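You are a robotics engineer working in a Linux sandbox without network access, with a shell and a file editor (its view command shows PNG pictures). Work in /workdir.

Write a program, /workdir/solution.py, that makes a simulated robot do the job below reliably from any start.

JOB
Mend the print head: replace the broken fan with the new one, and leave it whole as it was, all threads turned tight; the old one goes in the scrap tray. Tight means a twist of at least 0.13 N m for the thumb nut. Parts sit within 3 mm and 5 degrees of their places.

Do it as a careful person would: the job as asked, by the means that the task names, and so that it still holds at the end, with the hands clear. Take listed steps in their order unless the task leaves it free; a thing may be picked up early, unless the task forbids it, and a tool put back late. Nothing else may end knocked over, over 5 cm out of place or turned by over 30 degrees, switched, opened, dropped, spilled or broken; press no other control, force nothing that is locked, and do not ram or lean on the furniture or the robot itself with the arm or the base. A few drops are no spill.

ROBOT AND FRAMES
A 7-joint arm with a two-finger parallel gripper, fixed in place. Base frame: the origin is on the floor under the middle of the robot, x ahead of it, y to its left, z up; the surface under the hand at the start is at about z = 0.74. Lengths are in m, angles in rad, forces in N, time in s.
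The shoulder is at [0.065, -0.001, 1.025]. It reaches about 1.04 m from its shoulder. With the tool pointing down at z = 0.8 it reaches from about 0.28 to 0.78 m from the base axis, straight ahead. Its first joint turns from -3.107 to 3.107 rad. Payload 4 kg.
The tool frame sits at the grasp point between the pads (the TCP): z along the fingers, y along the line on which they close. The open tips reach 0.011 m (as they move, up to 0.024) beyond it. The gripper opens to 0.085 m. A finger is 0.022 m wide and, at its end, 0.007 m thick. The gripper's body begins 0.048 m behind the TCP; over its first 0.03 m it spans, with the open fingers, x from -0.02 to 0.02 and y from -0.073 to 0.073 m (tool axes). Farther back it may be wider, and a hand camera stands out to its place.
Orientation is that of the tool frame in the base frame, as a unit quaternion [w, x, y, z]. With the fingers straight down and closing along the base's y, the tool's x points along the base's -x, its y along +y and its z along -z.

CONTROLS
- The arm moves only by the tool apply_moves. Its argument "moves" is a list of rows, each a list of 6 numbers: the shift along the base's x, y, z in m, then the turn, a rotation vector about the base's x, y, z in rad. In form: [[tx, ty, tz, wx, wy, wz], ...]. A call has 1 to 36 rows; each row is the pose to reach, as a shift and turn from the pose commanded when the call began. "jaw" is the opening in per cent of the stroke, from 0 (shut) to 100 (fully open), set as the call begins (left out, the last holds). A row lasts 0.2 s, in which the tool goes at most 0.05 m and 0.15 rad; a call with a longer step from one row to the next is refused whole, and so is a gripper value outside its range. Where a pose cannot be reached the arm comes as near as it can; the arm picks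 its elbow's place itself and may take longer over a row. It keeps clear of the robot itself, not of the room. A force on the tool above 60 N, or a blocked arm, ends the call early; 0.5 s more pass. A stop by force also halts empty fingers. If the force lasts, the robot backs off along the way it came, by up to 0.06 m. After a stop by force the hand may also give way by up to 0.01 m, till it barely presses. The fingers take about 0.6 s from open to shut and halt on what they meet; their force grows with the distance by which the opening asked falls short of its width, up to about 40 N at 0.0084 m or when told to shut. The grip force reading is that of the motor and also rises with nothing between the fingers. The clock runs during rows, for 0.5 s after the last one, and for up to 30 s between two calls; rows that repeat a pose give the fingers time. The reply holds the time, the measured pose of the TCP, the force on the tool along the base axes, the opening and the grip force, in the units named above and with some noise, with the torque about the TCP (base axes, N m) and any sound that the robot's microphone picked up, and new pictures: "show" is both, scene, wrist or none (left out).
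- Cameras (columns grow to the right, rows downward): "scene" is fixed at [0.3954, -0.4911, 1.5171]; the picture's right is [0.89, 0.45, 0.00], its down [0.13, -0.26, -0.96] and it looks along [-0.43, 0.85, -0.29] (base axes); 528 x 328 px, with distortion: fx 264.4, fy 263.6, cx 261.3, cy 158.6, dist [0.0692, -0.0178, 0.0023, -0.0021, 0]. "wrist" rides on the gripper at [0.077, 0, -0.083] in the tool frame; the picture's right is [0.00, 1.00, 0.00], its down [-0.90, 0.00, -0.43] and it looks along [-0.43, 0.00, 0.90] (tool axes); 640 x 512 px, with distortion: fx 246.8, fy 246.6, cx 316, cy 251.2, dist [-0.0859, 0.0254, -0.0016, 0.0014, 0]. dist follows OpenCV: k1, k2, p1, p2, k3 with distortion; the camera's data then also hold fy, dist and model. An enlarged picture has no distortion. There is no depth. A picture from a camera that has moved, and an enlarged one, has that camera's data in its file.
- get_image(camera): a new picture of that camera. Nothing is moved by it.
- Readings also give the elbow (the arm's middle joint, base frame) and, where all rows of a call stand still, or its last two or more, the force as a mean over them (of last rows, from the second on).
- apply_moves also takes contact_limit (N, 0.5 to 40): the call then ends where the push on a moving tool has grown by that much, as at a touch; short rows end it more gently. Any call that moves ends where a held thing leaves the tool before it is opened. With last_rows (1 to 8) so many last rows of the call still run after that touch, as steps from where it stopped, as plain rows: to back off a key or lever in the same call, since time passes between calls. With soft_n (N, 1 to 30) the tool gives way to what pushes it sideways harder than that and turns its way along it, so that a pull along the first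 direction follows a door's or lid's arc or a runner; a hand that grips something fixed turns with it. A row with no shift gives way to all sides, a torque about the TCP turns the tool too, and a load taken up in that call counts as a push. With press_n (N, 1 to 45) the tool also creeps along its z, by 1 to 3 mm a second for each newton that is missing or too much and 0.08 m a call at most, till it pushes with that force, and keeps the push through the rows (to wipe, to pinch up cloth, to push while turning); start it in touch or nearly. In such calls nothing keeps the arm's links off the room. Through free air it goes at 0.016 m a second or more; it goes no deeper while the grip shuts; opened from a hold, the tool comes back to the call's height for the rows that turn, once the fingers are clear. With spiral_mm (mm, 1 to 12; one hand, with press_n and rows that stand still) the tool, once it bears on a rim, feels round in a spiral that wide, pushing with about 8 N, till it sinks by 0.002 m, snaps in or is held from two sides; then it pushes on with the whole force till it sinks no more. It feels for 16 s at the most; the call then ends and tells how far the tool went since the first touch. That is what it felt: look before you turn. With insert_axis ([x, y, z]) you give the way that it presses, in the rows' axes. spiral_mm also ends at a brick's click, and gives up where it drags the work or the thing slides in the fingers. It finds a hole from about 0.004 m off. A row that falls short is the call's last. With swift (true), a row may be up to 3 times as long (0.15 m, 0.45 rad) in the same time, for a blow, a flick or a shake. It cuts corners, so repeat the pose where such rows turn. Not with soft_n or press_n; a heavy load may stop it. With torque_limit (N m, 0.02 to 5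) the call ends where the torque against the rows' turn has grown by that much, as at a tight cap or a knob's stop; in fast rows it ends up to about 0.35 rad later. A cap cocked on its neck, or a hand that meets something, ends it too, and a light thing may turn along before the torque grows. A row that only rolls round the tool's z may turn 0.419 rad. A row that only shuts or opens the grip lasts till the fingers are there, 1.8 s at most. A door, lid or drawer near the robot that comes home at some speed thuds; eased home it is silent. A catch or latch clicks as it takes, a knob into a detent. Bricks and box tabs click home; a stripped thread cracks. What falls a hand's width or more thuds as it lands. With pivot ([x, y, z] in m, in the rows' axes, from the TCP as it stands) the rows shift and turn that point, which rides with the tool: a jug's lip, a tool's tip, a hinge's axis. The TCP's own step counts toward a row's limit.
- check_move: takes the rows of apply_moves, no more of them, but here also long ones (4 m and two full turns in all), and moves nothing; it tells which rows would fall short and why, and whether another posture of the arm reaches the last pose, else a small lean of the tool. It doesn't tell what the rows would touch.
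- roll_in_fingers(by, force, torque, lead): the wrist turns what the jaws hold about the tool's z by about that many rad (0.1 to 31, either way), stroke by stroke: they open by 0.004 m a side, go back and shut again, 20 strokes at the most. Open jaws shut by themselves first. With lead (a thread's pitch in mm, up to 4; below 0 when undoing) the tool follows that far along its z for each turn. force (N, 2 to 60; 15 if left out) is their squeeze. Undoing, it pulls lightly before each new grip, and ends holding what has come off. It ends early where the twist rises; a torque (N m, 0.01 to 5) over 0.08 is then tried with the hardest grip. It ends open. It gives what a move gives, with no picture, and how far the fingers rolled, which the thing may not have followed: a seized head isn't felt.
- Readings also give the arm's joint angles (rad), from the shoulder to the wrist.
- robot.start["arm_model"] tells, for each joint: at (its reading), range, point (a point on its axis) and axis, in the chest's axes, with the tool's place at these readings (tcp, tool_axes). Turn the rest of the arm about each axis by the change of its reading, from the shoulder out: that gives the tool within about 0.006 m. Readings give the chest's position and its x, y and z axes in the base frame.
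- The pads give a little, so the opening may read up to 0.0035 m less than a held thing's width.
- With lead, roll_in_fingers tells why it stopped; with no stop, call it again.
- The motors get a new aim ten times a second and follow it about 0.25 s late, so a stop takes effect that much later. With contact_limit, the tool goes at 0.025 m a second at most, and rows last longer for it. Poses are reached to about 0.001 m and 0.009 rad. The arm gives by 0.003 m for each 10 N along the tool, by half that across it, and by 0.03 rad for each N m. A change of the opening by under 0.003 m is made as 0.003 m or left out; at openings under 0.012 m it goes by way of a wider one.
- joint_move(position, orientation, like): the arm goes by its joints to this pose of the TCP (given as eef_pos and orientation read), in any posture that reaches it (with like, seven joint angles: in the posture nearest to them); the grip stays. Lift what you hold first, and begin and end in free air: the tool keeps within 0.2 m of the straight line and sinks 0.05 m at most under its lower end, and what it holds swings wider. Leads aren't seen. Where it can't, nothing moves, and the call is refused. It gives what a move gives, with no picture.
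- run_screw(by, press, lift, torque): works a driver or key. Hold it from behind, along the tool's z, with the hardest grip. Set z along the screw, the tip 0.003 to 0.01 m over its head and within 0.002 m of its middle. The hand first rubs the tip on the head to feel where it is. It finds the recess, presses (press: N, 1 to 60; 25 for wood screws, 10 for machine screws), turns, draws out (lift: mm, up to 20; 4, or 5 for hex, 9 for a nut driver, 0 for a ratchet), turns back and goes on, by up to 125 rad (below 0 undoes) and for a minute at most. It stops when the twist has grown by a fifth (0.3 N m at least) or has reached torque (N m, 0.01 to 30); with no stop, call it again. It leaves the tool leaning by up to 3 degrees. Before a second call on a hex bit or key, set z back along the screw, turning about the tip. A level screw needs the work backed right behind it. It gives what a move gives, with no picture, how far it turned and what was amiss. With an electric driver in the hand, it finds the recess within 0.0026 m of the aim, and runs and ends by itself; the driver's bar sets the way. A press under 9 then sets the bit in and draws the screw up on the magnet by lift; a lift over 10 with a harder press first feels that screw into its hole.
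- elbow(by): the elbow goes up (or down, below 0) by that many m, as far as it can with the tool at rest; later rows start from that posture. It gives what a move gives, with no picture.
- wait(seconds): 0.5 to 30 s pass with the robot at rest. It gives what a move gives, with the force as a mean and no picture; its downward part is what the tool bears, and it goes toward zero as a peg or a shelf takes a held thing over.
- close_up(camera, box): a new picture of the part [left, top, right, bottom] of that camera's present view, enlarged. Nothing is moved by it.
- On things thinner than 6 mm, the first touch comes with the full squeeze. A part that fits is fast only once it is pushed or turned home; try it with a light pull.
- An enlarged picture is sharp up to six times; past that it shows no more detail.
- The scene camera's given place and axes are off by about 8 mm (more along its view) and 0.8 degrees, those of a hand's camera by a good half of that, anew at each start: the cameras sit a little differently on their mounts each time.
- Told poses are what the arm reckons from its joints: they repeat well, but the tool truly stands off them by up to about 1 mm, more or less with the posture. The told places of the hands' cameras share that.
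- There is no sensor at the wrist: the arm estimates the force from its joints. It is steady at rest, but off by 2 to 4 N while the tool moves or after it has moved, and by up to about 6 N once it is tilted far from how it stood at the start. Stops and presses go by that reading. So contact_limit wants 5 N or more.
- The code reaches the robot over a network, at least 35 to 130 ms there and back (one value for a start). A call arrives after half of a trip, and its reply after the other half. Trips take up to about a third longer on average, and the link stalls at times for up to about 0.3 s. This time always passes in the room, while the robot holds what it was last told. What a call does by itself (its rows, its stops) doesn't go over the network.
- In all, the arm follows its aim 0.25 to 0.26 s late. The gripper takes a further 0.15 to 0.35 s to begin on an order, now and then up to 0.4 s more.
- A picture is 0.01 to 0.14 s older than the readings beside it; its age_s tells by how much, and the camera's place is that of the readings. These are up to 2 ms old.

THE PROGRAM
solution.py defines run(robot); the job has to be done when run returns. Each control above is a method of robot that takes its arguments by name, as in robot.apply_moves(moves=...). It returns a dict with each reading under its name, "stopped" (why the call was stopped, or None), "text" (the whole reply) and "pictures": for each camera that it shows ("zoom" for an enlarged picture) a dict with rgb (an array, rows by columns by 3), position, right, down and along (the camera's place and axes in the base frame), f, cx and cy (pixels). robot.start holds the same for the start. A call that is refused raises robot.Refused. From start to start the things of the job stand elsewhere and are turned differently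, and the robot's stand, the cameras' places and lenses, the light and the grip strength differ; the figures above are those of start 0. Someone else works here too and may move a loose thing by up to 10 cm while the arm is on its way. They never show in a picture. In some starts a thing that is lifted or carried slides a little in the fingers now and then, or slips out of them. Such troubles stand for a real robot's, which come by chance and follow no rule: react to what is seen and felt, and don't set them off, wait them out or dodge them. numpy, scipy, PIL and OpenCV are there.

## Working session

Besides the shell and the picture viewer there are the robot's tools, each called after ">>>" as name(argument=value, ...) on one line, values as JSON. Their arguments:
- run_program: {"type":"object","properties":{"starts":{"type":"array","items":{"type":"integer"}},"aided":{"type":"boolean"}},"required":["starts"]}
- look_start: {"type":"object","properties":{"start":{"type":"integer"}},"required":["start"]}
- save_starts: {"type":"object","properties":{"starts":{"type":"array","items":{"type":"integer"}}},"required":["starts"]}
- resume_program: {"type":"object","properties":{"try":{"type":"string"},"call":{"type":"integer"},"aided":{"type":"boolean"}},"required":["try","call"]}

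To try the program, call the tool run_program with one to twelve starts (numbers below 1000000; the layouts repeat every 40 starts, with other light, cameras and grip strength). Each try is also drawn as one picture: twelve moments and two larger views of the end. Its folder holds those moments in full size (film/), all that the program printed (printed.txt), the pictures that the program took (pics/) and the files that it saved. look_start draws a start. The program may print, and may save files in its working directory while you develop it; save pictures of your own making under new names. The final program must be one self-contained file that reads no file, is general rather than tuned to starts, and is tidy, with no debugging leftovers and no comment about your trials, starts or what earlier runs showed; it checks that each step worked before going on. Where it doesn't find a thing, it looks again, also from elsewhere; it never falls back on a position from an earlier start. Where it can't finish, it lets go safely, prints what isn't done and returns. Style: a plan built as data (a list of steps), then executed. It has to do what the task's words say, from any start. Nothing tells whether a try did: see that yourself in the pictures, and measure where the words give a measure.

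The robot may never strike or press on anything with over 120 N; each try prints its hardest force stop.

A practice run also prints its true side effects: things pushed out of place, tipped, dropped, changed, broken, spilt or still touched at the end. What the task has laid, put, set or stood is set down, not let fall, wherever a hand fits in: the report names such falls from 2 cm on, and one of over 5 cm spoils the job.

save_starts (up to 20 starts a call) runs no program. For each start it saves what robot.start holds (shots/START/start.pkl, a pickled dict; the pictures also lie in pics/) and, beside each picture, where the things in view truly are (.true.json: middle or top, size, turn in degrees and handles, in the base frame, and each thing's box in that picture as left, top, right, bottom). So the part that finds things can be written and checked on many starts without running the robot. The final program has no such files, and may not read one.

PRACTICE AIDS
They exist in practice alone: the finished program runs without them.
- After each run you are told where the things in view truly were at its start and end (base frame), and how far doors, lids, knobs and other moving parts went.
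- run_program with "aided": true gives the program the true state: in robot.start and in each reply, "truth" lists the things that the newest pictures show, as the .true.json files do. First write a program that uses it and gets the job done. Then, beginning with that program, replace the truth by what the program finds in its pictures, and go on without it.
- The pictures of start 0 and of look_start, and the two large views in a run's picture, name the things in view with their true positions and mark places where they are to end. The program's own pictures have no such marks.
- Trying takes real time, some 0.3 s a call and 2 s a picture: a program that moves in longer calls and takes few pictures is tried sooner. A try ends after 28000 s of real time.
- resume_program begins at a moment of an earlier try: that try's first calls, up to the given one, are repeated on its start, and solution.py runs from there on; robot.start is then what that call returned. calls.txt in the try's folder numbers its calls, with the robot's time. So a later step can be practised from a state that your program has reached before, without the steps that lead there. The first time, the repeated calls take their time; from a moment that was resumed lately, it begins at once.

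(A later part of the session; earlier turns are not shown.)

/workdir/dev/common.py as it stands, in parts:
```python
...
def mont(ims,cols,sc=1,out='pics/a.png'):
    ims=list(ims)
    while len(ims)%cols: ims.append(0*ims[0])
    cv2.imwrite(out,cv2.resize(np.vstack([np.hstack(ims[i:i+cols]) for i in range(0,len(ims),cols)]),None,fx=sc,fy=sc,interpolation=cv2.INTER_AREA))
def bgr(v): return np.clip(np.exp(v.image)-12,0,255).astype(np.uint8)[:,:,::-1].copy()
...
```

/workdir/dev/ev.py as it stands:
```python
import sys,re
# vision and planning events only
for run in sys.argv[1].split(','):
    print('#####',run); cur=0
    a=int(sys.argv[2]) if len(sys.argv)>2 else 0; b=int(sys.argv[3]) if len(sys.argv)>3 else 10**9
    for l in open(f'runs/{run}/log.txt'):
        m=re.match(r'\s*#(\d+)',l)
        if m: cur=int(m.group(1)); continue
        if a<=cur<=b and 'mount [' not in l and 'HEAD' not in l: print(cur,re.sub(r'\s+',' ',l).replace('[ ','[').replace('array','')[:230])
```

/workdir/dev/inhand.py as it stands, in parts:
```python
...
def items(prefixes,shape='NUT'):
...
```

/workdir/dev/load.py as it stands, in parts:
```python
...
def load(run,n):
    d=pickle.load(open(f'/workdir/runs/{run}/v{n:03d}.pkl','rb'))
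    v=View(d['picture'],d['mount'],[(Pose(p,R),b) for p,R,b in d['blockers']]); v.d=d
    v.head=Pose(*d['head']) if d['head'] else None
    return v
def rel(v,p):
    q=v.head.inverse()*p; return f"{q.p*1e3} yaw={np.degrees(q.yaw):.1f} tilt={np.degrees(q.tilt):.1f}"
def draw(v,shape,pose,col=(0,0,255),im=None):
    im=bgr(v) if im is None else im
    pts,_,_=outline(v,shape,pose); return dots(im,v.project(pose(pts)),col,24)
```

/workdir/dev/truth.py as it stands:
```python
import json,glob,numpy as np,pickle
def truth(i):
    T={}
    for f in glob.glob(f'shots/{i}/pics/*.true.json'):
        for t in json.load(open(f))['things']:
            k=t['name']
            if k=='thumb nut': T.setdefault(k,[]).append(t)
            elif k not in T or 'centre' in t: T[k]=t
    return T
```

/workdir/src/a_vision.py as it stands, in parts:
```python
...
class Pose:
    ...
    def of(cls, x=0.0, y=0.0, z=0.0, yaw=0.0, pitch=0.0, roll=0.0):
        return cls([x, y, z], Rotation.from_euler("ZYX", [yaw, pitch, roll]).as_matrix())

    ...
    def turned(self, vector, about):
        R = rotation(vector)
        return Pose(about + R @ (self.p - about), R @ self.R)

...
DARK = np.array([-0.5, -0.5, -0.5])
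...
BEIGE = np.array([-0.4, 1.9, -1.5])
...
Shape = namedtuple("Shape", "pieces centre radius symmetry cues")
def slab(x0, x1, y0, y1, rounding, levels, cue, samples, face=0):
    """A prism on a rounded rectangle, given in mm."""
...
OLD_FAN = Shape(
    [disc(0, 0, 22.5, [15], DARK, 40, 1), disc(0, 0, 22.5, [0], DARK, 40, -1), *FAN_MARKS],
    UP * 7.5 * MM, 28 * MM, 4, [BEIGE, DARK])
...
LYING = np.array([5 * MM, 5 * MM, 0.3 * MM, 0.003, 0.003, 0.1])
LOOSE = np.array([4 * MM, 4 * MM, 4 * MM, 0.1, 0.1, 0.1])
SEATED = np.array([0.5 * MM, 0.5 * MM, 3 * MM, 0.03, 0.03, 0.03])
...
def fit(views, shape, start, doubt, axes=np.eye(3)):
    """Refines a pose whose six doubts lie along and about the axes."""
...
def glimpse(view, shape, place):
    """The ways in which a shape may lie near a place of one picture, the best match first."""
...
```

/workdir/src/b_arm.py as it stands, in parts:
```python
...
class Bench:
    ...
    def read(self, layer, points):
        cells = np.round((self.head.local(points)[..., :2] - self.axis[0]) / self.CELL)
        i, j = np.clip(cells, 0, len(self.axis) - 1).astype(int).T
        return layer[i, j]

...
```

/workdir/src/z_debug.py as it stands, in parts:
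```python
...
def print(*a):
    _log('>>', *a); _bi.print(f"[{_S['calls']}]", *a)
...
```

```bash
cd /workdir && cp -r src src_v5 && cat dev/load.py && cat dev/t27.py | head -60 && cat src/z_debug.py && cat dev/drop.py && ls runs | tail -30
```

```text
from common import *
import importlib.util
src=''.join(open(f'/workdir/src/{n}.py').read() for n in ('a_vision','b_arm','c_job'))
exec(compile(src,'sol','exec'),globals())
def load(run,n):
    d=pickle.load(open(f'/workdir/runs/{run}/v{n:03d}.pkl','rb'))
    v=View(d['picture'],d['mount'],[(Pose(p,R),b) for p,R,b in d['blockers']]); v.d=d
    v.head=Pose(*d['head']) if d['head'] else None
    return v
def rel(v,p):
    q=v.head.inverse()*p; return f"{q.p*1e3} yaw={np.degrees(q.yaw):.1f} tilt={np.degrees(q.tilt):.1f}"
def draw(v,shape,pose,col=(0,0,255),im=None):
    im=bgr(v) if im is None else im
    pts,_,_=outline(v,shape,pose); return dots(im,v.project(pose(pts)),col,24)
from load import *
import os,re,types
def scene(run):
    s=int(run.split('start')[1])%40
    d=pickle.load(open(f'shots/{s}/start.pkl','rb'))
    J=Handler(types.SimpleNamespace(start=d))
    L=open(f'runs/{run}/log.txt').read()
    seg=L.split('== find the scrap tray')[1].split('== take off')[0]
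    ws=[int(x) for x in re.findall(r'picture v(\d+) wide',seg)][:2]
    vs=[load(run,n) for n in ws]; J.head=vs[0].head; J.bench=Bench(J.head,vs,J.arm.shoulder)
    n=int(re.findall(r'picture v(\d+)',L.split('== take off the fan guard')[1])[0]); v=load(run,n)
    for k,(p,R,miss) in v.d['parts'].items(): J.parts[k].place(Pose(p,R)); J.parts[k].missing=miss
    return J
if __name__=='__main__':
  rng=np.random.default_rng(0)
  for run in ('024_start1','024_start6','024_start7','020_start2','019_start21','019_start33','020_start24'):
    J=scene(run); g=J.parts['guard']
    for trial in range(2):
        pt=J.free_spot(g,0.03,J.arm.shoulder,J.arm.span-.03)
        pose=Pose.of(yaw=rng.uniform(0,6))*Pose.of(roll=np.pi-0.45); pose=pose.shifted(pt-[0,0,g.bottom(pose)]); g.place(pose)
        out=f'{run} r={apart(pt,J.arm.shoulder):.2f} '
        for k in range(3):
            t=time.time()
            hand,hold=J.best_grasp(g); J.held,J.hold,J.grip=g,hold,hand.inverse()*g.pose
            out+=f'| grasp w={hold.width*1e3:.0f} pitch={-np.arcsin(hand.R[2,0]):.2f} turn={J.arm.state(hand)[3]-J.arm.easy_yaw(hand.p):.1f} '
            if J.well_held(): out+='WELL'; break
            p=J.free_spot(g,0.06,J.arm.shoulder,J.arm.span-.03); h=J.putting(p); q=h*J.grip; J.held=None
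            out+=f'put pitch={-np.arcsin(h.R[2,0]):.2f} turn={J.arm.state(h)[3]-J.arm.easy_yaw(h.p):.1f} tilt={np.degrees(q.tilt):.0f} ({time.time()-t:.1f}s)'
            if q.tilt<1.33: g.place(Pose.of(*p,q.yaw))
            else: out+=' FAIL'; break
        J.held=None
        print(out)


# ================= development logging (not part of the final program) =================
import pickle as _pk, traceback as _tb
np.set_printoptions(precision=1, suppress=True, linewidth=200)
_S = dict(n=0, calls=0, job=None, t=0.0, pic=None)
import builtins as _bi
def _log(*a):
    with open('log.txt', 'a') as f: _bi.print(*a, file=f)
def print(*a):
    _log('>>', *a); _bi.print(f"[{_S['calls']}]", *a)
class _Proxy:
    def __init__(s, r): s._r = r; s.start = r.start; s.Refused = r.Refused
    def __getattr__(s, name):
        f = getattr(s._r, name)
        def call(**kw):
            _S['calls'] += 1
            r = f(**kw)
            if name in ('get_image', 'close_up'):
                _S['pic'] = list(r['pictures'].values())[0]; _S['truth'] = r.get('truth')
            else:
                _S['t'] = r['time']
                o = {k: (round(v, 3) if isinstance(v, float) else v) for k, v in kw.items() if k != 'moves'}
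                m = kw.get('moves', [[0]*6]); tail = ' | '.join(r['text'].split('chest axes')[-1].split('\n')[1:])
                j = _S['job']; p = np.array(r['eef_pos']); p = j.head.local(p) if j and j.head else p
                _log(f"  #{_S['calls']} {r['time']:.0f}s {name[:5]} n={len(m)} d={np.array(m[-1][:3])*1e3} {o} -> {p*1e3} w={r['grip_width']*1e3:.1f} F={r['ft_force']} Tz={r['ft_torque'][2]} j3={r['joint angles'][2]:.1f} j5={r['joint angles'][4]:.1f} j6={r['joint angles'][5]:.1f} j7={r['joint angles'][6]:.1f} {(r['stopped'] or '')[:60]} {tail[:150] if 'stopped in row' not in tail or 'heard' in tail else ''}")
            return r
        return call
def _rel(p):
    j = _S['job']; q = j.head.inverse() * p if j and j.head else p
    return f"{q.p*1e3} yaw={np.degrees(q.yaw):.1f} tilt={np.degrees(q.tilt):.1f}"
_view0 = Eye.view
def _view(self, picture, blockers):
    v = _view0(self, picture, blockers); _S['n'] += 1; j = _S['job']
    d = dict(picture=picture, mount=self.mount, blockers=[(b[0].p, b[0].R, b[1]) for b in v.blockers], truth=_S.get('truth'), call=_S['calls'],
             reading={k: x for k, x in self.arm.reading.items() if k not in ('pictures', 'truth')}, head=(j.head.p, j.head.R) if j and j.head else None,
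             parts={k: (p.pose.p, p.pose.R, p.missing) for k, p in j.parts.items() if p.pose} if j else {}, held=j.held.name if j and j.held else None)
    _pk.dump(d, open(f"v{_S['n']:03d}.pkl", 'wb')); v.number = _S['n']
    _log(f"  #{_S['calls']} picture v{_S['n']:03d} {'wide' if 'dist' in picture else 'zoom'}")
    return v
Eye.view = _view
_fit0 = fit
def _name(shape): return [k for k, v in globals().items() if v is shape and k.isupper()][0]
def fit(views, shape, start, doubt, axes=np.eye(3)):
    m = _fit0(views, shape, start, doubt, axes)
    if doubt is LOOSE: return m
    j = _S['job']; extra = ''
    if j.held and j.held.shape is shape: g = j.arm.hand.inverse() * m.pose; extra = f" in hand {g.p*1e3} tilt={np.degrees(g.tilt):.1f} (was {j.grip.p*1e3})"
    _log(f"    fit v{views[0].number:03d} {_name(shape)} share={m.share:.2f} {_rel(m.pose)}{extra}")
    return m
_gl0 = glimpse
def glimpse(view, shape, place):
    r = _gl0(view, shape, place); m = r[0]
    _log(f"    glimpse v{view.number:03d} {_name(shape)} at {_S['job'].head.local(place)*1e3} share={m.share:.2f} merit={m.merit:.0f} {_rel(m.pose)}")
    _pk.dump(dict(place=place, shape=_name(shape)), open(f"g{view.number:03d}.pkl", 'wb'))
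    return r
_bm0 = triangulate
def triangulate(views, shape, poses):
    ms = _bm0(views, shape, poses); m = max(ms, key=lambda m: m.merit)
    _log(f"    examine {[v.number for v in views]} {_name(shape)} share={m.share:.2f} merit={m.merit:.0f} {_rel(m.pose)} centre={_S['job'].head.local(m.pose(shape.centre))*1e3} | truth {_tr(shape)}")
    return ms
_pl0 = Part.place
def _pl(self, pose):
    _pl0(self, pose)
    if self.tumbled: _log(f"    placed {self.name} {_rel(pose)}")
Part.place = _pl
def _tr(shape):
    n = dict(NUT='thumb nut', GUARD='fan guard', NEW_FAN='new fan', OLD_FAN='broken fan', TRAY='scrap tray')[_name(shape)]
    return [(_S['job'].head.local(t['centre']) * 1e3, t.get('tilt')) for t in _S.get('truth') or [] if t['name'] == n and 'centre' in t]
_bg0 = Handler.best_grasp
def _bg(self, part):
    g = _bg0(self, part)
    if not self.on_studs(part):
        st = self.arm.state(g.hand); _log(f"    grasp {part.name} w={g.hold.width*1e3:.0f} yaw-easy={st[3]-self.arm.easy_yaw(g.hand.p):.2f} pitch={-np.arcsin(g.hand.R[2,0]):.2f} roll={g.hand.R[2,1]:.2f} part tilt={part.pose.tilt:.2f}")
    return g
Handler.best_grasp = _bg
_pt0 = Handler.putting
def _pt(self, point):
    h = _pt0(self, point); st = self.arm.state(h)
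    _log(f"    putting {self.held.name} at {self.head.local(point)*1e3} yaw-easy={st[3]-self.arm.easy_yaw(h.p):.2f} pitch={-np.arcsin(h.R[2,0]):.2f} part tilt={(h*self.grip).tilt:.2f}")
    return h
Handler.putting = _pt
_cal0 = Eye.calibrate
def _cal(self, s, h):
    r = _cal0(self, s, h); _log(f"    mount {self.mount*1e3} head {r[0].p*1e3} yaw {np.degrees(r[0].yaw):.2f} err {r[1]*1e3:.2f}"); return r
Eye.calibrate = _cal
_init0 = Job.__init__
def _init(self, robot): _S['job'] = None; _init0(self, robot); _S['job'] = self
Job.__init__ = _init
_perform0 = perform
def perform(job, step):
    _log(f"== {step.what} (t={_S['t']:.0f}, call {_S['calls']})")
    st = {k: v for k, v in job.__dict__.items() if k not in ('robot', 'arm', 'eye', 'bench')}
    return _perform0(job, step)
_run0 = run
def run(robot):
    _S.update(n=0, calls=0, job=None, t=0.0)
    try: _run0(_Proxy(robot))
    except Exception: print('CRASH', _tb.format_exc())

# ---- dev only: forced drops
import zlib as _z
_D = dict(rng=None, left=0)
_follow0 = Arm.fly
def _follow(self, waypoints, step=0.04, **o):
    j = _S['job']
    if _D['rng'] is None:
        _D['rng'] = np.random.default_rng(_z.crc32(j.eye.first.image.tobytes()) + SALT); _D['left'] = DROPS; _D['done'] = {}
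    rng = _D['rng']
    if j.held and len(waypoints) > 1 and _D['left'] > 0 and j.well_held() and _D['done'].get(j.held.name, 0) < PER_PART and rng.random() < CHANCE:
        _D['left'] -= 1; _D['done'][j.held.name] = _D['done'].get(j.held.name, 0) + 1
        k = rng.integers(1, len(waypoints) + 1)
        _follow0(self, waypoints[:k], step, **o)
        if rng.random() < WILD:
            a = self.aim + [0, 0, 0.04, 0, 0, 0]; b = a + np.r_[0, 0, 0, 0, direction(self.easy_yaw(a[:3]) + QUARTER)[:2] * rng.uniform(0.5, 0.9)]
            _follow0(self, [a, b], step)
        print(f'(forced drop of the {j.held.name} at {j.head.local((self.hand * j.grip).p) * 1e3})')
        self.send([self.aim] * 3, self.width + 0.02); self.send([self.aim + [0, 0, .015, 0, 0, 0]] * 2); self.send([self.aim] * 2, 0)
        raise Trouble('the held thing left the tool')
    return _follow0(self, waypoints, step, **o)
Arm.fly = _follow
SALT, DROPS, PER_PART, CHANCE, WILD = 3, 4, 1, 0.3, 0.1
024_start5
024_start6
024_start7
024_start8
025_start16
025_start17
025_start21
025_start25
025_start32
025_start37
026_start17
027_start17
028_start0
028_start11
028_start12
028_start18
028_start20
028_start22
028_start23
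028_start4
029_start23
029_start8
030_start12
030_start23
030_start26
030_start27
030_start28
030_start29
030_start30
030_start31
```

```bash
cd /workdir && python3 dev/ev.py 030_start31 | tail -60
```

```text
333  glimpse v107 OLD_FAN at [0.8 -15.8 51.3] share=0.59 merit=9 [1.6 -19.2 55.9] yaw=128.3 tilt=126.1 
334  glimpse v108 OLD_FAN at [-159.2 82. 18.8] share=0.44 merit=3 [-155. 79.5 21.3] yaw=94.9 tilt=168.0 
335  glimpse v109 OLD_FAN at [-342.4 -6.7 13.1] share=0.33 merit=3 [-334.6 7.7 11.6] yaw=130.9 tilt=91.1 
336  glimpse v110 OLD_FAN at [-107.2 -27.5 15.6] share=0.00 merit=0 [-102.9 -27.4 15.6] yaw=75.0 tilt=90.0 
337  glimpse v111 OLD_FAN at [-202.7 -20.7 11.5] share=0.00 merit=0 [-196. -30.6 18.4] yaw=-50.2 tilt=157.5 
338  glimpse v112 OLD_FAN at [-106.6 28.1 20.5] share=0.00 merit=0 [-102.1 30.3 23.3] yaw=115.4 tilt=112.5 
339  glimpse v113 OLD_FAN at [-317.8 -65.6 15.5] share=0.00 merit=0 [-322.9 -62.2 12.7] yaw=67.1 tilt=67.5 
345  examine [107, 114, 115] OLD_FAN share=0.41 merit=1 [3.1 -19.1 52.9] yaw=131.6 tilt=124.4 centre=[3.4 -12.9 48.7] | truth [(([-371.2, 107.9, 25.7]), 90)] 
348  glimpse v117 OLD_FAN at [-9.9 46.2 38.7] share=0.35 merit=-3 [-26.2 44.8 33.8] yaw=74.0 tilt=47.8 
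349  glimpse v118 OLD_FAN at [46.9 57.6 25.3] share=0.00 merit=0 [32.5 58.1 25.3] yaw=15.0 tilt=90.0 
350  glimpse v119 OLD_FAN at [2.5 -40.7 43.1] share=0.43 merit=1 [1.6 -31.6 46.8] yaw=-130.7 tilt=131.9 
351  glimpse v120 OLD_FAN at [-356.6 101.7 7.4] share=0.00 merit=0 [-355.8 106.9 7.4] yaw=115.0 tilt=90.0 
352  glimpse v121 OLD_FAN at [-338. -5.1 10.8] share=0.33 merit=1 [-328.7 -1. 14.4] yaw=162.1 tilt=104.4 
353  glimpse v122 OLD_FAN at [-317.8 -65.2 14.1] share=0.00 merit=0 [-311.6 -70.5 14.1] yaw=35.0 tilt=90.0 
354  glimpse v123 OLD_FAN at [-249.8 39.9 10.8] share=0.45 merit=2 [-240.5 40.6 14.1] yaw=108.9 tilt=105.4 
355  glimpse v124 OLD_FAN at [-205.2 -14.9 14.1] share=0.00 merit=0 [-198.4 -13.4 19.4] yaw=-112.9 tilt=135.0 
358  glimpse v126 OLD_FAN at [-219.5 -36.1 13. ] share=0.41 merit=1 [-221.5 -55.3 18.4] yaw=131.9 tilt=140.1 
359  glimpse v127 OLD_FAN at [-319.4 173. 7.4] share=0.00 merit=0 [-315.1 182.6 7.4] yaw=75.0 tilt=90.0 
360  glimpse v128 OLD_FAN at [-251.7 30.8 20.8] share=0.23 merit=1 [-253.1 43.2 22.9] yaw=100.1 tilt=110.4 
361  glimpse v129 OLD_FAN at [-202.7 -38.5 13. ] share=0.47 merit=3 [-209.6 -45.9 13.5] yaw=123.2 tilt=88.8 
362  glimpse v130 OLD_FAN at [-230.1 28.3 20.8] share=0.44 merit=2 [-227.2 20.4 21.3] yaw=15.2 tilt=86.5 
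363  glimpse v131 OLD_FAN at [-379.4 100.6 7.4] share=0.00 merit=0 [-378. 99.3 10.3] yaw=59.2 tilt=112.5 
364  glimpse v132 OLD_FAN at [-345.1 -15.9 26.3] share=0.44 merit=2 [-348.6 -16.9 29.1] yaw=-78.7 tilt=104.7 
365  glimpse v133 OLD_FAN at [-333.8 177.8 7.4] share=0.00 merit=0 [-335.6 190. 10.3] yaw=-3.5 tilt=112.5 
368  glimpse v135 OLD_FAN at [-169.3 83.9 11.5] share=0.53 merit=6 [-159.2 78.2 12. ] yaw=155.1 tilt=98.6 
369  glimpse v136 OLD_FAN at [-149.8 90.7 16.4] share=0.50 merit=5 [-142.4 85. 22.8] yaw=-93.7 tilt=153.8 
370  glimpse v137 OLD_FAN at [-4.3 -9.2 47.2] share=0.46 merit=3 [3.9 -21.6 52.9] yaw=97.9 tilt=129.7 
371  glimpse v138 OLD_FAN at [-107.6 -27.2 12.3] share=0.00 merit=0 [-98.8 -26.8 15.2] yaw=120.0 tilt=112.5 
372  glimpse v139 OLD_FAN at [-201.5 -23.4 11.5] share=0.00 merit=0 [-192.4 -30.9 18.4] yaw=-50.2 tilt=157.5 
373  glimpse v140 OLD_FAN at [-108.5 25. 14. ] share=0.00 merit=0 [-114.3 27.8 16.8] yaw=80.9 tilt=112.5 
374  glimpse v141 OLD_FAN at [-164.4 103.1 11.5] share=0.42 merit=2 [-161.6 82.8 4.9] yaw=80.7 tilt=23.8 
375  glimpse v142 OLD_FAN at [-46.6 -42.1 25.3] share=0.00 merit=0 [-29.7 -30.5 25.3] yaw=-165.0 tilt=90.0 
380  examine [135, 143, 144] OLD_FAN share=0.47 merit=17 [-171.8 80.8 -2.4] yaw=177.4 tilt=161.6 centre=[-171.8 83.2 -9.5] | truth [(([-371.2, 107.9, 25.7]), 90)] 
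383  glimpse v146 OLD_FAN at [-11.8 46.7 30.9] share=0.45 merit=2 [-3. 38.8 26.5] yaw=89.9 tilt=49.0 
384  glimpse v147 OLD_FAN at [-249.8 54.3 31.9] share=0.30 merit=2 [-261.8 56.8 25.6] yaw=108.2 tilt=21.6 
385  glimpse v148 OLD_FAN at [-12.6 -23.9 25.3] share=0.49 merit=3 [-12.4 -8.2 33.3] yaw=174.1 tilt=154.9 
386  glimpse v149 OLD_FAN at [-247.4 42.3 31.9] share=0.00 merit=0 [-267.6 38.7 29.1] yaw=62.4 tilt=67.5 
387  glimpse v150 OLD_FAN at [-53.3 -41.5 25.3] share=0.00 merit=0 [-79.5 -41.1 28.2] yaw=-156.5 tilt=112.5 
388  glimpse v151 OLD_FAN at [-312.8 -76.2 14.1] share=0.00 merit=0 [-312.7 -71.8 14.1] yaw=-161.3 tilt=90.0 
389  glimpse v152 OLD_FAN at [44.1 -45.3 25.3] share=0.00 merit=0 [17.4 -44.6 25.3] yaw=174.9 tilt=90.0 
390  glimpse v153 OLD_FAN at [-57. 56. 25.3] share=0.00 merit=0 [-43. 55. 20.] yaw=79.2 tilt=45.0 
393  glimpse v155 OLD_FAN at [-89.3 64.9 23. ] share=0.50 merit=6 [-101.4 62.7 29.7] yaw=-81.4 tilt=155.9 
394  glimpse v156 OLD_FAN at [-90.7 -45.8 25.3] share=0.54 merit=10 [-92.5 -44.8 21.3] yaw=81.0 tilt=59.7 
395  glimpse v157 OLD_FAN at [-178.3 84.1 11.9] share=0.59 merit=10 [-187.2 75.9 16.4] yaw=-107.1 tilt=106.5 
396  glimpse v158 OLD_FAN at [-204.8 -32.9 15.2] share=0.47 merit=5 [-211. -39.3 15.1] yaw=151.0 tilt=89.8 
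397  glimpse v159 OLD_FAN at [-374.9 102.3 7.4] share=0.49 merit=6 [-367.6 104.5 11.2] yaw=-19.8 tilt=130.3 
398  glimpse v160 OLD_FAN at [-333.4 -46.2 7.4] share=0.00 merit=0 [-328.6 -58.4 12.7] yaw=9.2 tilt=135.0 
399  glimpse v161 OLD_FAN at [-82. -36.4 7.5] share=0.52 merit=8 [-74. -32.1 4.8] yaw=58.2 tilt=59.9 
406  examine [157, 162, 163] OLD_FAN share=0.49 merit=21 [-171.9 80.1 0.3] yaw=2.2 tilt=168.3 centre=[-170.9 81.3 -7.1] | truth [(([-371.2, 107.9, 25.7]), 90)] 
412  examine [156, 164, 165] OLD_FAN share=0.35 merit=-6 [-79.5 -48.1 9.8] yaw=58.2 tilt=59.7 centre=[-73. -48.8 13.6] | truth [(([-371.2, 107.9, 25.7]), 90)] 
418  examine [161, 166, 167] OLD_FAN share=0.33 merit=7 [-59.8 -37.7 -1.3] yaw=-87.6 tilt=161.3 centre=[-62.2 -37.5 -8.4] | truth [(([-371.2, 107.9, 25.7]), 90)] 
421  glimpse v169 OLD_FAN at [-9.8 -16.2 51.3] share=0.55 merit=6 [-1. -10.2 52.5] yaw=102.8 tilt=128.6 
422  glimpse v170 OLD_FAN at [-202.1 -34.7 18. ] share=0.00 merit=0 [-202. -25.5 18. ] yaw=-161.3 tilt=90.0 
423  glimpse v171 OLD_FAN at [-94.3 34.9 20.4] share=0.00 merit=0 [-102.5 25.6 23.3] yaw=98.1 tilt=112.5 
424  glimpse v172 OLD_FAN at [-107.4 -28.5 20.4] share=0.00 merit=0 [-115.1 -24.8 20.4] yaw=55.0 tilt=90.0 
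425  glimpse v173 OLD_FAN at [-111.1 27.7 20.4] share=0.00 merit=0 [-102.5 25.6 23.3] yaw=62.3 tilt=112.5 
426  glimpse v174 OLD_FAN at [-48.8 -40.3 25.3] share=0.24 merit=-6 [-38. -19.2 26.4] yaw=105.2 tilt=103.7 
431  examine [169, 175, 176] OLD_FAN share=0.31 merit=-6 [-1.1 -11.1 44.2] yaw=144.8 tilt=110.6 centre=[3.2 -16.6 41.6] | truth [(([-371.2, 107.9, 25.7]), 90)] 
431 >> Stopped: the broken fan is not to be found. 
431 >> Not done: put the broken fan in the scrap tray; put the new fan on the studs; put the fan guard back; screw on the front thumb nut; screw on the rear thumb nut; tighten the front thumb nut; tighten the rear thumb nut; check tha
```

```bash
cd /workdir && python3 dev/ev.py 030_start31 | grep -n -i -E "broken|OLD_FAN" | head -40 | cut -c1-220; cat dev/common.py; cat > dev/t30.py <<'E'
from load import *
ims=[bgr(load('030_start31',n)) for n in (57,58,59,60,61,62)]
mont(ims,3) if 'cols' in mont.__code__.co_varnames else mont(ims)
E
python3 dev/t30.py
```

```text
43:194 == put the broken fan in the scrap tray (t=425, call 194) 
44:196  fit v034 OLD_FAN share=0.92 [0.2 0. 44.2] yaw=0.1 tilt=0.2 
45:201  putting broken fan at [-272.9 -20.3 3.9] yaw-easy=0.75 pitch=0.00 part tilt=0.00 
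46:202 >> (forced drop of the broken fan at [-44.8 -3.4 81.5]) 
47:205 >> put the broken fan in the scrap tray: the held thing left the tool 
48:209  glimpse v036 OLD_FAN at [-9.9 47.3 51.5] share=0.50 merit=7 [-32.4 45.4 56.8] yaw=-98.1 tilt=112.5 
49:210  glimpse v037 OLD_FAN at [-9.9 -16.5 48.6] share=0.50 merit=5 [-11.2 -17.4 54.6] yaw=-31.6 tilt=136.3 
50:211  glimpse v038 OLD_FAN at [-171.3 83.1 11.4] share=0.57 merit=8 [-164.2 76.4 14.2] yaw=-77.3 tilt=124.3 
51:212  glimpse v039 OLD_FAN at [-340.9 -5.3 10.4] share=0.00 merit=0 [-333.2 6.2 10.4] yaw=135.0 tilt=90.0 
52:213  glimpse v040 OLD_FAN at [-200.9 -25.4 8.4] share=0.46 merit=3 [-201.1 -28.1 9.9] yaw=96.2 tilt=78.0 
53:214  glimpse v041 OLD_FAN at [-111. -30.7 20.2] share=0.00 merit=0 [-104.9 -36. 20.2] yaw=-142.8 tilt=90.0 
54:215  glimpse v042 OLD_FAN at [-316.6 -69. 13.3] share=0.00 merit=0 [-321.8 -52.5 20.2] yaw=-50.2 tilt=157.5 
55:216  glimpse v043 OLD_FAN at [-262.9 35.8 12.3] share=0.00 merit=0 [-259.7 36. 17.6] yaw=160.7 tilt=135.0 
56:221  examine [38, 44, 45] OLD_FAN share=0.31 merit=12 [-173.6 78.8 -8.9] yaw=0.8 tilt=144.3 centre=[-177.8 77.6 -15. ] | truth [(([-100.5, -72.6, 17.8]), 157)] 
57:224  glimpse v047 OLD_FAN at [-102.5 -74.5 7.5] share=0.96 merit=40 [-102.2 -73. 23.4] yaw=-72.7 tilt=157.2 
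58:225  glimpse v048 OLD_FAN at [153.1 19.4 7.5] share=0.37 merit=2 [162.3 8.5 12.3] yaw=35.9 tilt=110.9 
59:226  glimpse v049 OLD_FAN at [-206.4 -34.7 15.6] share=0.27 merit=-2 [-205.3 -21.9 14.5] yaw=58.4 tilt=80.8 
60:227  glimpse v050 OLD_FAN at [-204. -17.8 15.6] share=0.67 merit=10 [-199.8 -23.6 15.1] yaw=156.7 tilt=78.6 
61:228  glimpse v051 OLD_FAN at [-50. -40.3 25.3] share=0.25 merit=-6 [-47.3 -15.6 29.7] yaw=75.4 tilt=111.6 
62:229  glimpse v052 OLD_FAN at [45.3 -44.1 25.4] share=0.00 merit=0 [48.6 -53.4 20.1] yaw=53.9 tilt=45.0 
63:230  glimpse v053 OLD_FAN at [-53.6 55. 25.3] share=0.00 merit=0 [-37.3 58.2 28.2] yaw=-174.5 tilt=112.5 
64:235  examine [47, 54, 55] OLD_FAN share=0.96 merit=121 [-102.2 -72.8 23.9] yaw=-72.7 tilt=157.0 centre=[-99.4 -71.9 17. ] | truth [(([-100.5, -72.6, 17.8]), 157)] 
65:235  placed broken fan [-102.2 -72.8 23.9] yaw=-72.7 tilt=157.0 
66:235  grasp broken fan w=50 yaw-easy=-1.07 pitch=-0.30 roll=-0.00 part tilt=2.74 
67:239  fit v056 OLD_FAN share=0.97 [-102.6 -72.9 23.9] yaw=-72.9 tilt=157.0 
68:239  fit v056 OLD_FAN share=0.97 [-102.5 -72.9 23.9] yaw=-72.9 tilt=157.0 
69:239  placed broken fan [-102.6 -72.9 23.9] yaw=-72.9 tilt=157.0 
70:243  putting broken fan at [-372. 104. 0.] yaw-easy=-0.89 pitch=1.10 part tilt=1.34 
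71:247  fit v058 OLD_FAN share=0.00 [-376. 97.8 76.5] yaw=143.5 tilt=76.8 in hand [3.1 0.7 -15.6] tilt=139.8 (was [3.1 0.7 -15.6]) 
72:247  fit v058 OLD_FAN share=0.00 [-376.6 96.9 77.6] yaw=135.6 tilt=87.2 in hand [2.6 0.7 -14.1] tilt=150.1 (was [3.1 0.7 -15.6]) 
73:247  fit v058 OLD_FAN share=0.00 [-374.6 99.8 69. ] yaw=135.6 tilt=87.2 in hand [8.6 0.7 -21.1] tilt=150.1 (was [3.1 0.7 -15.6]) 
74:247  putting broken fan at [-372. 104. 0.] yaw-easy=-0.89 pitch=1.10 part tilt=1.34 
75:256  glimpse v060 OLD_FAN at [-18.6 -52.3 25. ] share=0.37 merit=3 [5.5 -50.3 23.8] yaw=17.5 tilt=91.3 
76:257  glimpse v061 OLD_FAN at [-14.4 68.1 35.8] share=0.48 merit=4 [-20.5 63.2 28.9] yaw=44.7 tilt=6.4 
77:258  glimpse v062 OLD_FAN at [-206. -6.7 27.9] share=0.46 merit=4 [-220.7 -2.8 28.4] yaw=19.1 tilt=86.7 
78:259  glimpse v063 OLD_FAN at [-21.6 56. 35.8] share=0.45 merit=2 [-15.7 62.8 41.7] yaw=176.7 tilt=174.5 
79:260  glimpse v064 OLD_FAN at [-206. -30.7 27.9] share=0.51 merit=5 [-214.1 -15.8 25.8] yaw=25.2 tilt=82.6 
80:261  glimpse v065 OLD_FAN at [0.6 -47.5 25. ] share=0.43 merit=7 [6.3 -30.6 18.5] yaw=126.5 tilt=42.2 
81:262  glimpse v066 OLD_FAN at [-230.6 30. 12.3] share=0.56 merit=8 [-222.5 16.1 19.6] yaw=-78.6 tilt=134.3 
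82:263  glimpse v067 OLD_FAN at [-268.2 -70.9 18.2] share=0.42 merit=1 [-266.8 -68.7 17.8] yaw=93.7 tilt=82.4 
import sys,pickle,glob,time; sys.path[:0]=['/workdir/src','/workdir/dev']
import numpy as np, cv2
np.set_printoptions(precision=2,suppress=True,linewidth=170)
from truth import truth
def mont(ims,cols,sc=1,out='pics/a.png'):
    ims=list(ims)
    while len(ims)%cols: ims.append(0*ims[0])
    cv2.imwrite(out,cv2.resize(np.vstack([np.hstack(ims[i:i+cols]) for i in range(0,len(ims),cols)]),None,fx=sc,fy=sc,interpolation=cv2.INTER_AREA))
def bgr(v): return np.clip(np.exp(v.image)-12,0,255).astype(np.uint8)[:,:,::-1].copy()
def dots(im,uv,col=(0,0,255),r=16):
    for q in uv: cv2.circle(im,tuple(np.int32(np.clip(q,-1e4,1e4)*16)),r,col,-1,cv2.LINE_AA,4)
    return im
def handof(S,r):
    q=r['orientation']; return S.Pose(r['eef_pos'],S.Rotation.from_quat([*q[1:],q[0]]).as_matrix()@np.diag([-1.,1,-1]))
```

View /workdir/pics/a.png

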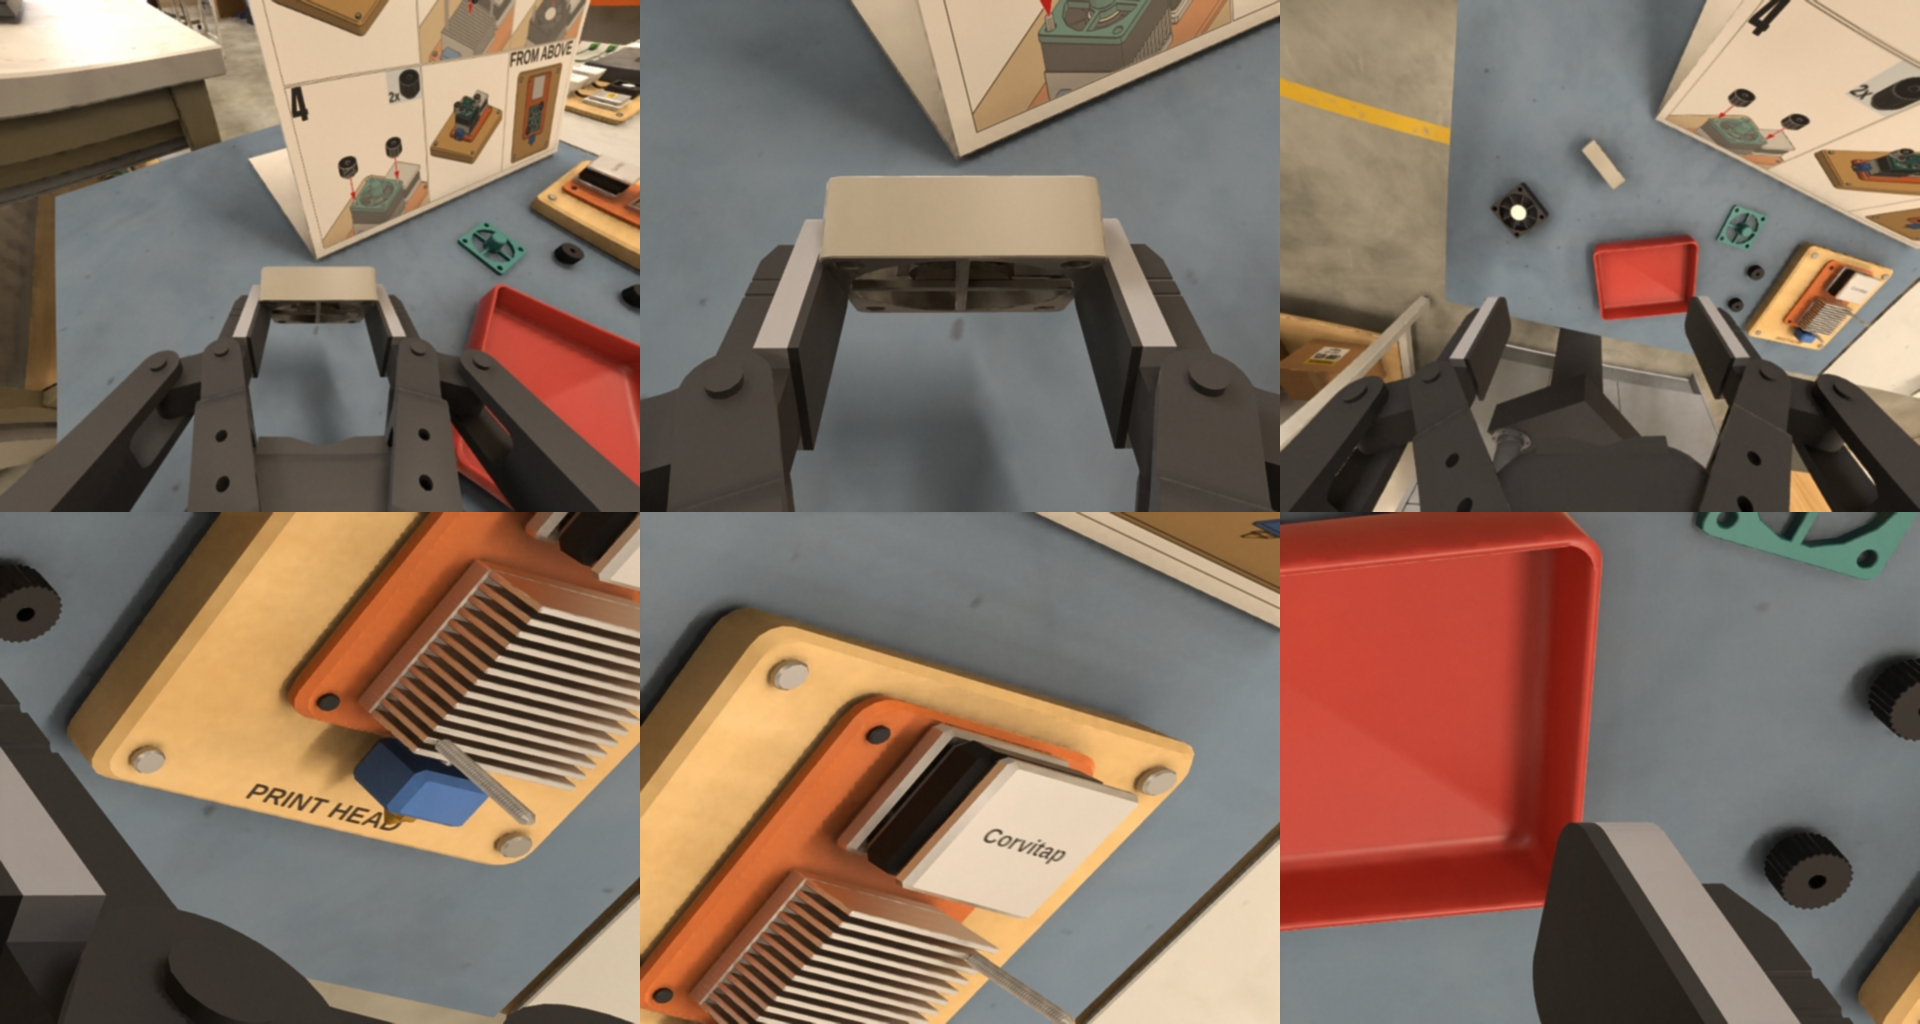

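```bash
cd /workdir && cat > dev/t31.py <<'E'
from load import *
import re,os
def mk(cue,n):
    return Shape([slab(-25,25,-25,25,3.4,[0.6,15],cue,n)]+OLD_FAN.pieces, OLD_FAN.centre,OLD_FAN.radius,4,OLD_FAN.cues)
V={'old':OLD_FAN,'bright48':mk(-DARK,48),'mix48':mk(BEIGE/3-DARK,48),'mix2':mk(BEIGE/1.5-DARK,48),'beige':mk(BEIGE,48)}
rows={k:{} for k in V}
for run in sorted(os.listdir('runs')):
    if run[:3] not in('024','025','028','030','020'): continue
    if not os.path.exists(f'runs/{run}/log.txt'): continue
    L=open(f'runs/{run}/log.txt').read(); seen=set()
    for m in re.finditer(r'fit v(\d+) OLD_FAN share=([\d.]+) \[([^\]]*)\] yaw=([-\d.]+) tilt=([\d.]+)(.*)',L):
        n=int(m[1])
        if n in seen or float(m[2])<0.6 or float(m[5])>8: continue
        if not os.path.exists(f'runs/{run}/v{n:03d}.pkl'): continue
        seen.add(n); v=load(run,n); p=np.array(m[3].split(),float)*1e-3
        pose=v.head*Pose.of(*p,np.radians(float(m[4])))
        kind='hand' if 'in hand' in m[6] else 'studs' if p[2]>0.03 else 'tray'
        for k,S in V.items():
            r=fit([v],S,pose,dict(hand=LOOSE/4,studs=SEATED,tray=LYING)[kind]); rows[k].setdefault(kind,[]).append((r.share,np.linalg.norm(r.pose.p-pose.p)*1e3))
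for k in V:
    for kind,a in rows[k].items():
        a=np.array(a); print(k,kind,len(a),'share min/10%/med',np.percentile(a[:,0],[0,10,50]),'shift max',a[:,1].max().round(2))
E
python3 dev/t31.py
```

```text
old studs 33 share min/10%/med [0.87 0.91 0.93] shift max 0.23
old hand 27 share min/10%/med [0.9  0.93 0.98] shift max 0.44
old tray 55 share min/10%/med [0.83 0.98 1.  ] shift max 0.24
bright48 studs 33 share min/10%/med [0.73 0.79 0.86] shift max 0.51
bright48 hand 27 share min/10%/med [0.77 0.8  0.88] shift max 0.58
bright48 tray 55 share min/10%/med [0.8  0.83 0.91] shift max 0.38
mix48 studs 33 share min/10%/med [0.73 0.78 0.85] shift max 0.44
mix48 hand 27 share min/10%/med [0.79 0.81 0.9 ] shift max 0.56
mix48 tray 55 share min/10%/med [0.8  0.84 0.91] shift max 0.37
mix2 studs 33 share min/10%/med [0.74 0.77 0.85] shift max 0.48
mix2 hand 27 share min/10%/med [0.8  0.83 0.91] shift max 0.52
mix2 tray 55 share min/10%/med [0.8  0.84 0.91] shift max 0.36
beige studs 33 share min/10%/med [0.65 0.66 0.68] shift max 0.47
beige hand 27 share min/10%/med [0.81 0.84 0.89] shift max 0.5
beige tray 55 share min/10%/med [0.83 0.95 0.99] shift max 0.3
```

```bash
cd /workdir && cat > dev/t32.py <<'E'
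from load import *
import re,os
ims=[]
for run in sorted(os.listdir('runs')):
    if not os.path.exists(f'runs/{run}/log.txt'): continue
    L=open(f'runs/{run}/log.txt').read(); seen=set()
    for m in re.finditer(r'(?:fit|glimpse) v(\d+) OLD_FAN (?:at \[[^\]]*\] )?share=([\d.]+) (?:merit=\S+ )?\[([^\]]*)\] yaw=([-\d.]+) tilt=([\d.]+)(.*)',L):
        n=int(m[1])
        if n in seen or float(m[2])<0.8 or float(m[5])<140: continue
        if not os.path.exists(f'runs/{run}/v{n:03d}.pkl'): continue
        seen.add(n); v=load(run,n); p=np.array(m[3].split(),float)*1e-3
        g=glimpse(v,OLD_FAN,v.head(p-[0,0,.007]))[0]
        fl=g.pose.turned(g.pose.R[:,0]*np.pi,g.pose(OLD_FAN.centre))
        r=fit([v],OLD_FAN,fl,LYING)
        print(run,n,m[2],m[5],'glimpse',round(g.share,2),rel(v,g.pose),'flipped',round(r.share,2)); ims.append(draw(v,OLD_FAN,r.pose))
mont(ims[:6],3,0.7)
E
python3 dev/t32.py
```

```text
024_start1 43 1.00 165.2 glimpse 1.0 [-110.97    8.27   23.71] yaw=162.1 tilt=165.9 flipped 1.0
024_start8 114 1.00 179.3 glimpse 1.0 [-336.62  -32.51   19.91] yaw=162.9 tilt=179.2 flipped 1.0
024_start8 115 1.00 179.4 glimpse 1.0 [-336.61  -32.51   19.88] yaw=162.8 tilt=179.3 flipped 1.0
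024_start8 125 1.00 179.9 glimpse 1.0 [-336.67  -32.62   19.31] yaw=162.9 tilt=179.7 flipped 1.0
024_start8 171 1.00 179.8 glimpse 1.0 [-336.64  -32.72   19.45] yaw=162.9 tilt=179.6 flipped 1.0
028_start18 46 1.00 179.4 glimpse 1.0 [-309.59    8.18   19.54] yaw=163.1 tilt=179.4 flipped 1.0
028_start18 58 1.00 179.7 glimpse 1.0 [-309.22    8.58   19.04] yaw=163.1 tilt=179.9 flipped 0.99
028_start18 87 1.00 179.7 glimpse 1.0 [-309.34    8.37   19.61] yaw=163.1 tilt=179.7 flipped 1.0
028_start22 53 0.90 143.8 glimpse 1.0 [-412.53  -49.38    3.38] yaw=90.6 tilt=10.9 flipped 0.99
028_start23 72 0.99 179.5 glimpse 0.99 [-219.37  107.68   18.87] yaw=-174.5 tilt=179.5 flipped 0.94
028_start23 83 0.97 179.8 glimpse 0.99 [-219.36  107.2    19.13] yaw=-174.5 tilt=179.6 flipped 0.86
028_start23 113 0.99 179.8 glimpse 0.99 [-219.21  107.23   19.34] yaw=-174.5 tilt=179.7 flipped 0.87
030_start26 40 1.00 179.1 glimpse 1.0 [-204.6    68.11   18.91] yaw=164.0 tilt=179.1 flipped 1.0
030_start26 51 1.00 179.7 glimpse 1.0 [-204.84   68.21   19.25] yaw=164.1 tilt=179.6 flipped 0.99
030_start26 79 1.00 179.7 glimpse 1.0 [-204.78   68.3    19.25] yaw=164.1 tilt=179.6 flipped 1.0
030_start31 47 0.96 157.2 glimpse 0.99 [-102.1   -72.82   23.9 ] yaw=17.3 tilt=157.1 flipped 0.77
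030_start31 56 0.97 157.0 glimpse 0.97 [-102.75  -72.94   23.69] yaw=-73.0 tilt=157.1 flipped 0.74
```

View /workdir/pics/a.png

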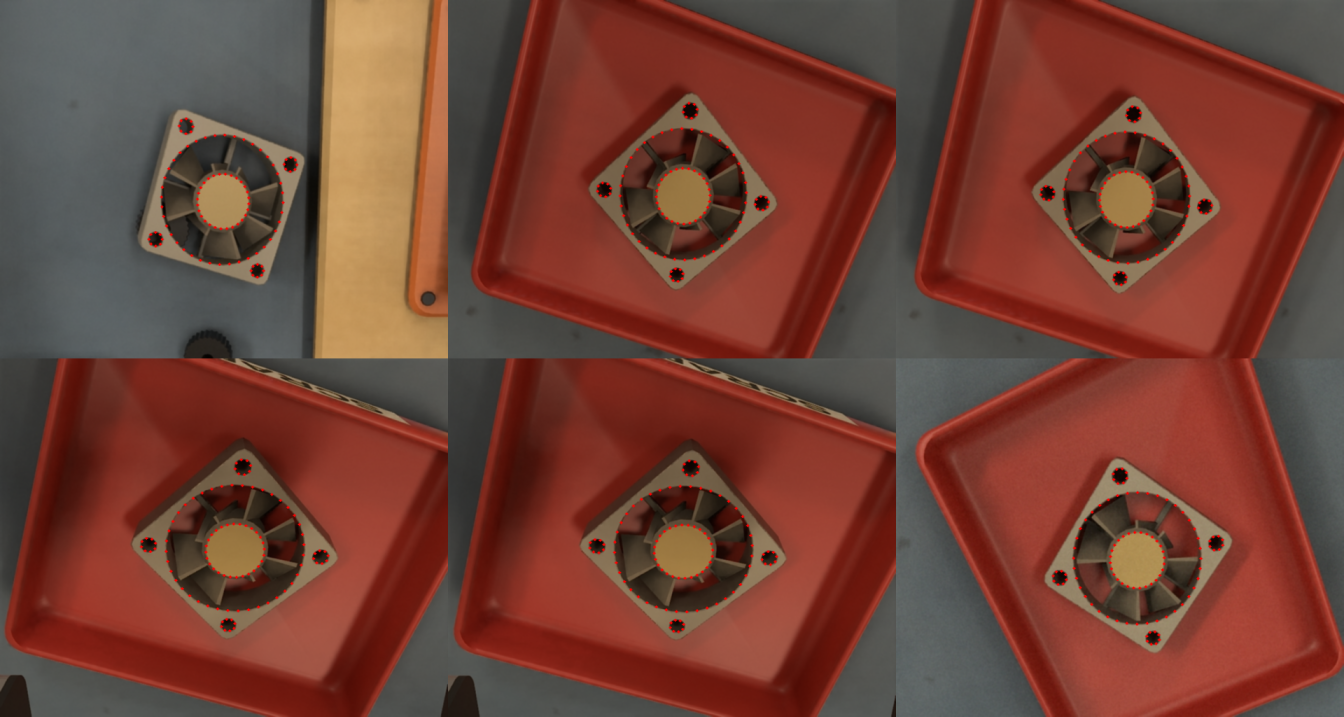

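```bash
cd /workdir && python3 dev/ev.py 030_start26 | grep -E "broken|OLD_FAN" | head -30 | cut -c1-220
```

```text
210 == put the broken fan in the scrap tray (t=460, call 210) 
213  fit v038 OLD_FAN share=0.91 [-0.2 -0.1 44.2] yaw=0.1 tilt=0.1 
220  putting broken fan at [-227.2 76.2 3.3] yaw-easy=-0.57 pitch=0.00 part tilt=0.01 
221 >> (forced drop of the broken fan at [-204.2 68.5 79. ]) 
224 >> put the broken fan in the scrap tray: the held thing left the tool 
228  glimpse v040 OLD_FAN at [-203.7 68.6 10.4] share=1.00 merit=43 [-204.6 68.1 18.9] yaw=164.0 tilt=179.1 
229  glimpse v041 OLD_FAN at [-167.3 57.2 10.4] share=0.53 merit=5 [-164.1 62.9 13.7] yaw=-1.6 tilt=106.0 
230  glimpse v042 OLD_FAN at [-9.9 -53.9 25.3] share=0.27 merit=3 [-3.7 -55.2 26.7] yaw=-109.5 tilt=106.3 
231  glimpse v043 OLD_FAN at [-270.7 24.8 10.4] share=0.49 merit=3 [-268.1 29. 15.2] yaw=-96.0 tilt=105.8 
232  glimpse v044 OLD_FAN at [-290.5 91.4 10.4] share=0.44 merit=2 [-288.3 84. 14.9] yaw=4.0 tilt=98.5 
233  glimpse v045 OLD_FAN at [-29.3 -89.9 7.5] share=0.00 merit=0 [-31.7 -80.5 12.8] yaw=9.4 tilt=135.0 
234  glimpse v046 OLD_FAN at [-548.6 62.7 7.4] share=0.00 merit=0 [-559. 63.1 10.3] yaw=120.2 tilt=112.5 
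235  glimpse v047 OLD_FAN at [-20.4 40.1 31.2] share=0.51 merit=5 [-19.4 38.5 27.2] yaw=105.2 tilt=33.0 
240  examine [40, 48, 49] OLD_FAN share=1.00 merit=130 [-204.6 68.2 19. ] yaw=-15.9 tilt=179.7 centre=[-204.6 68.2 11.5] | truth [(([-204.3, 69. , 12.1]), 0)] 
240  placed broken fan [-204.6 68.2 19. ] yaw=-15.9 tilt=179.7 
243  fit v051 OLD_FAN share=1.00 [-204.8 68.1 19. ] yaw=-15.9 tilt=179.7 
243  fit v051 OLD_FAN share=1.00 [-204.8 68.1 19. ] yaw=-15.9 tilt=179.7 
243  placed broken fan [-204.8 68.1 19. ] yaw=-15.9 tilt=179.7 
592 == check that the broken fan is in the tray (t=1030, call 592) 
595  fit v079 OLD_FAN share=1.00 [-204.8 68.2 19.1] yaw=-16.0 tilt=179.7 
595  fit v079 OLD_FAN share=1.00 [-204.8 68.2 19.1] yaw=-16.0 tilt=179.7 
595  placed broken fan [-204.8 68.2 19.1] yaw=-16.0 tilt=179.7 
```

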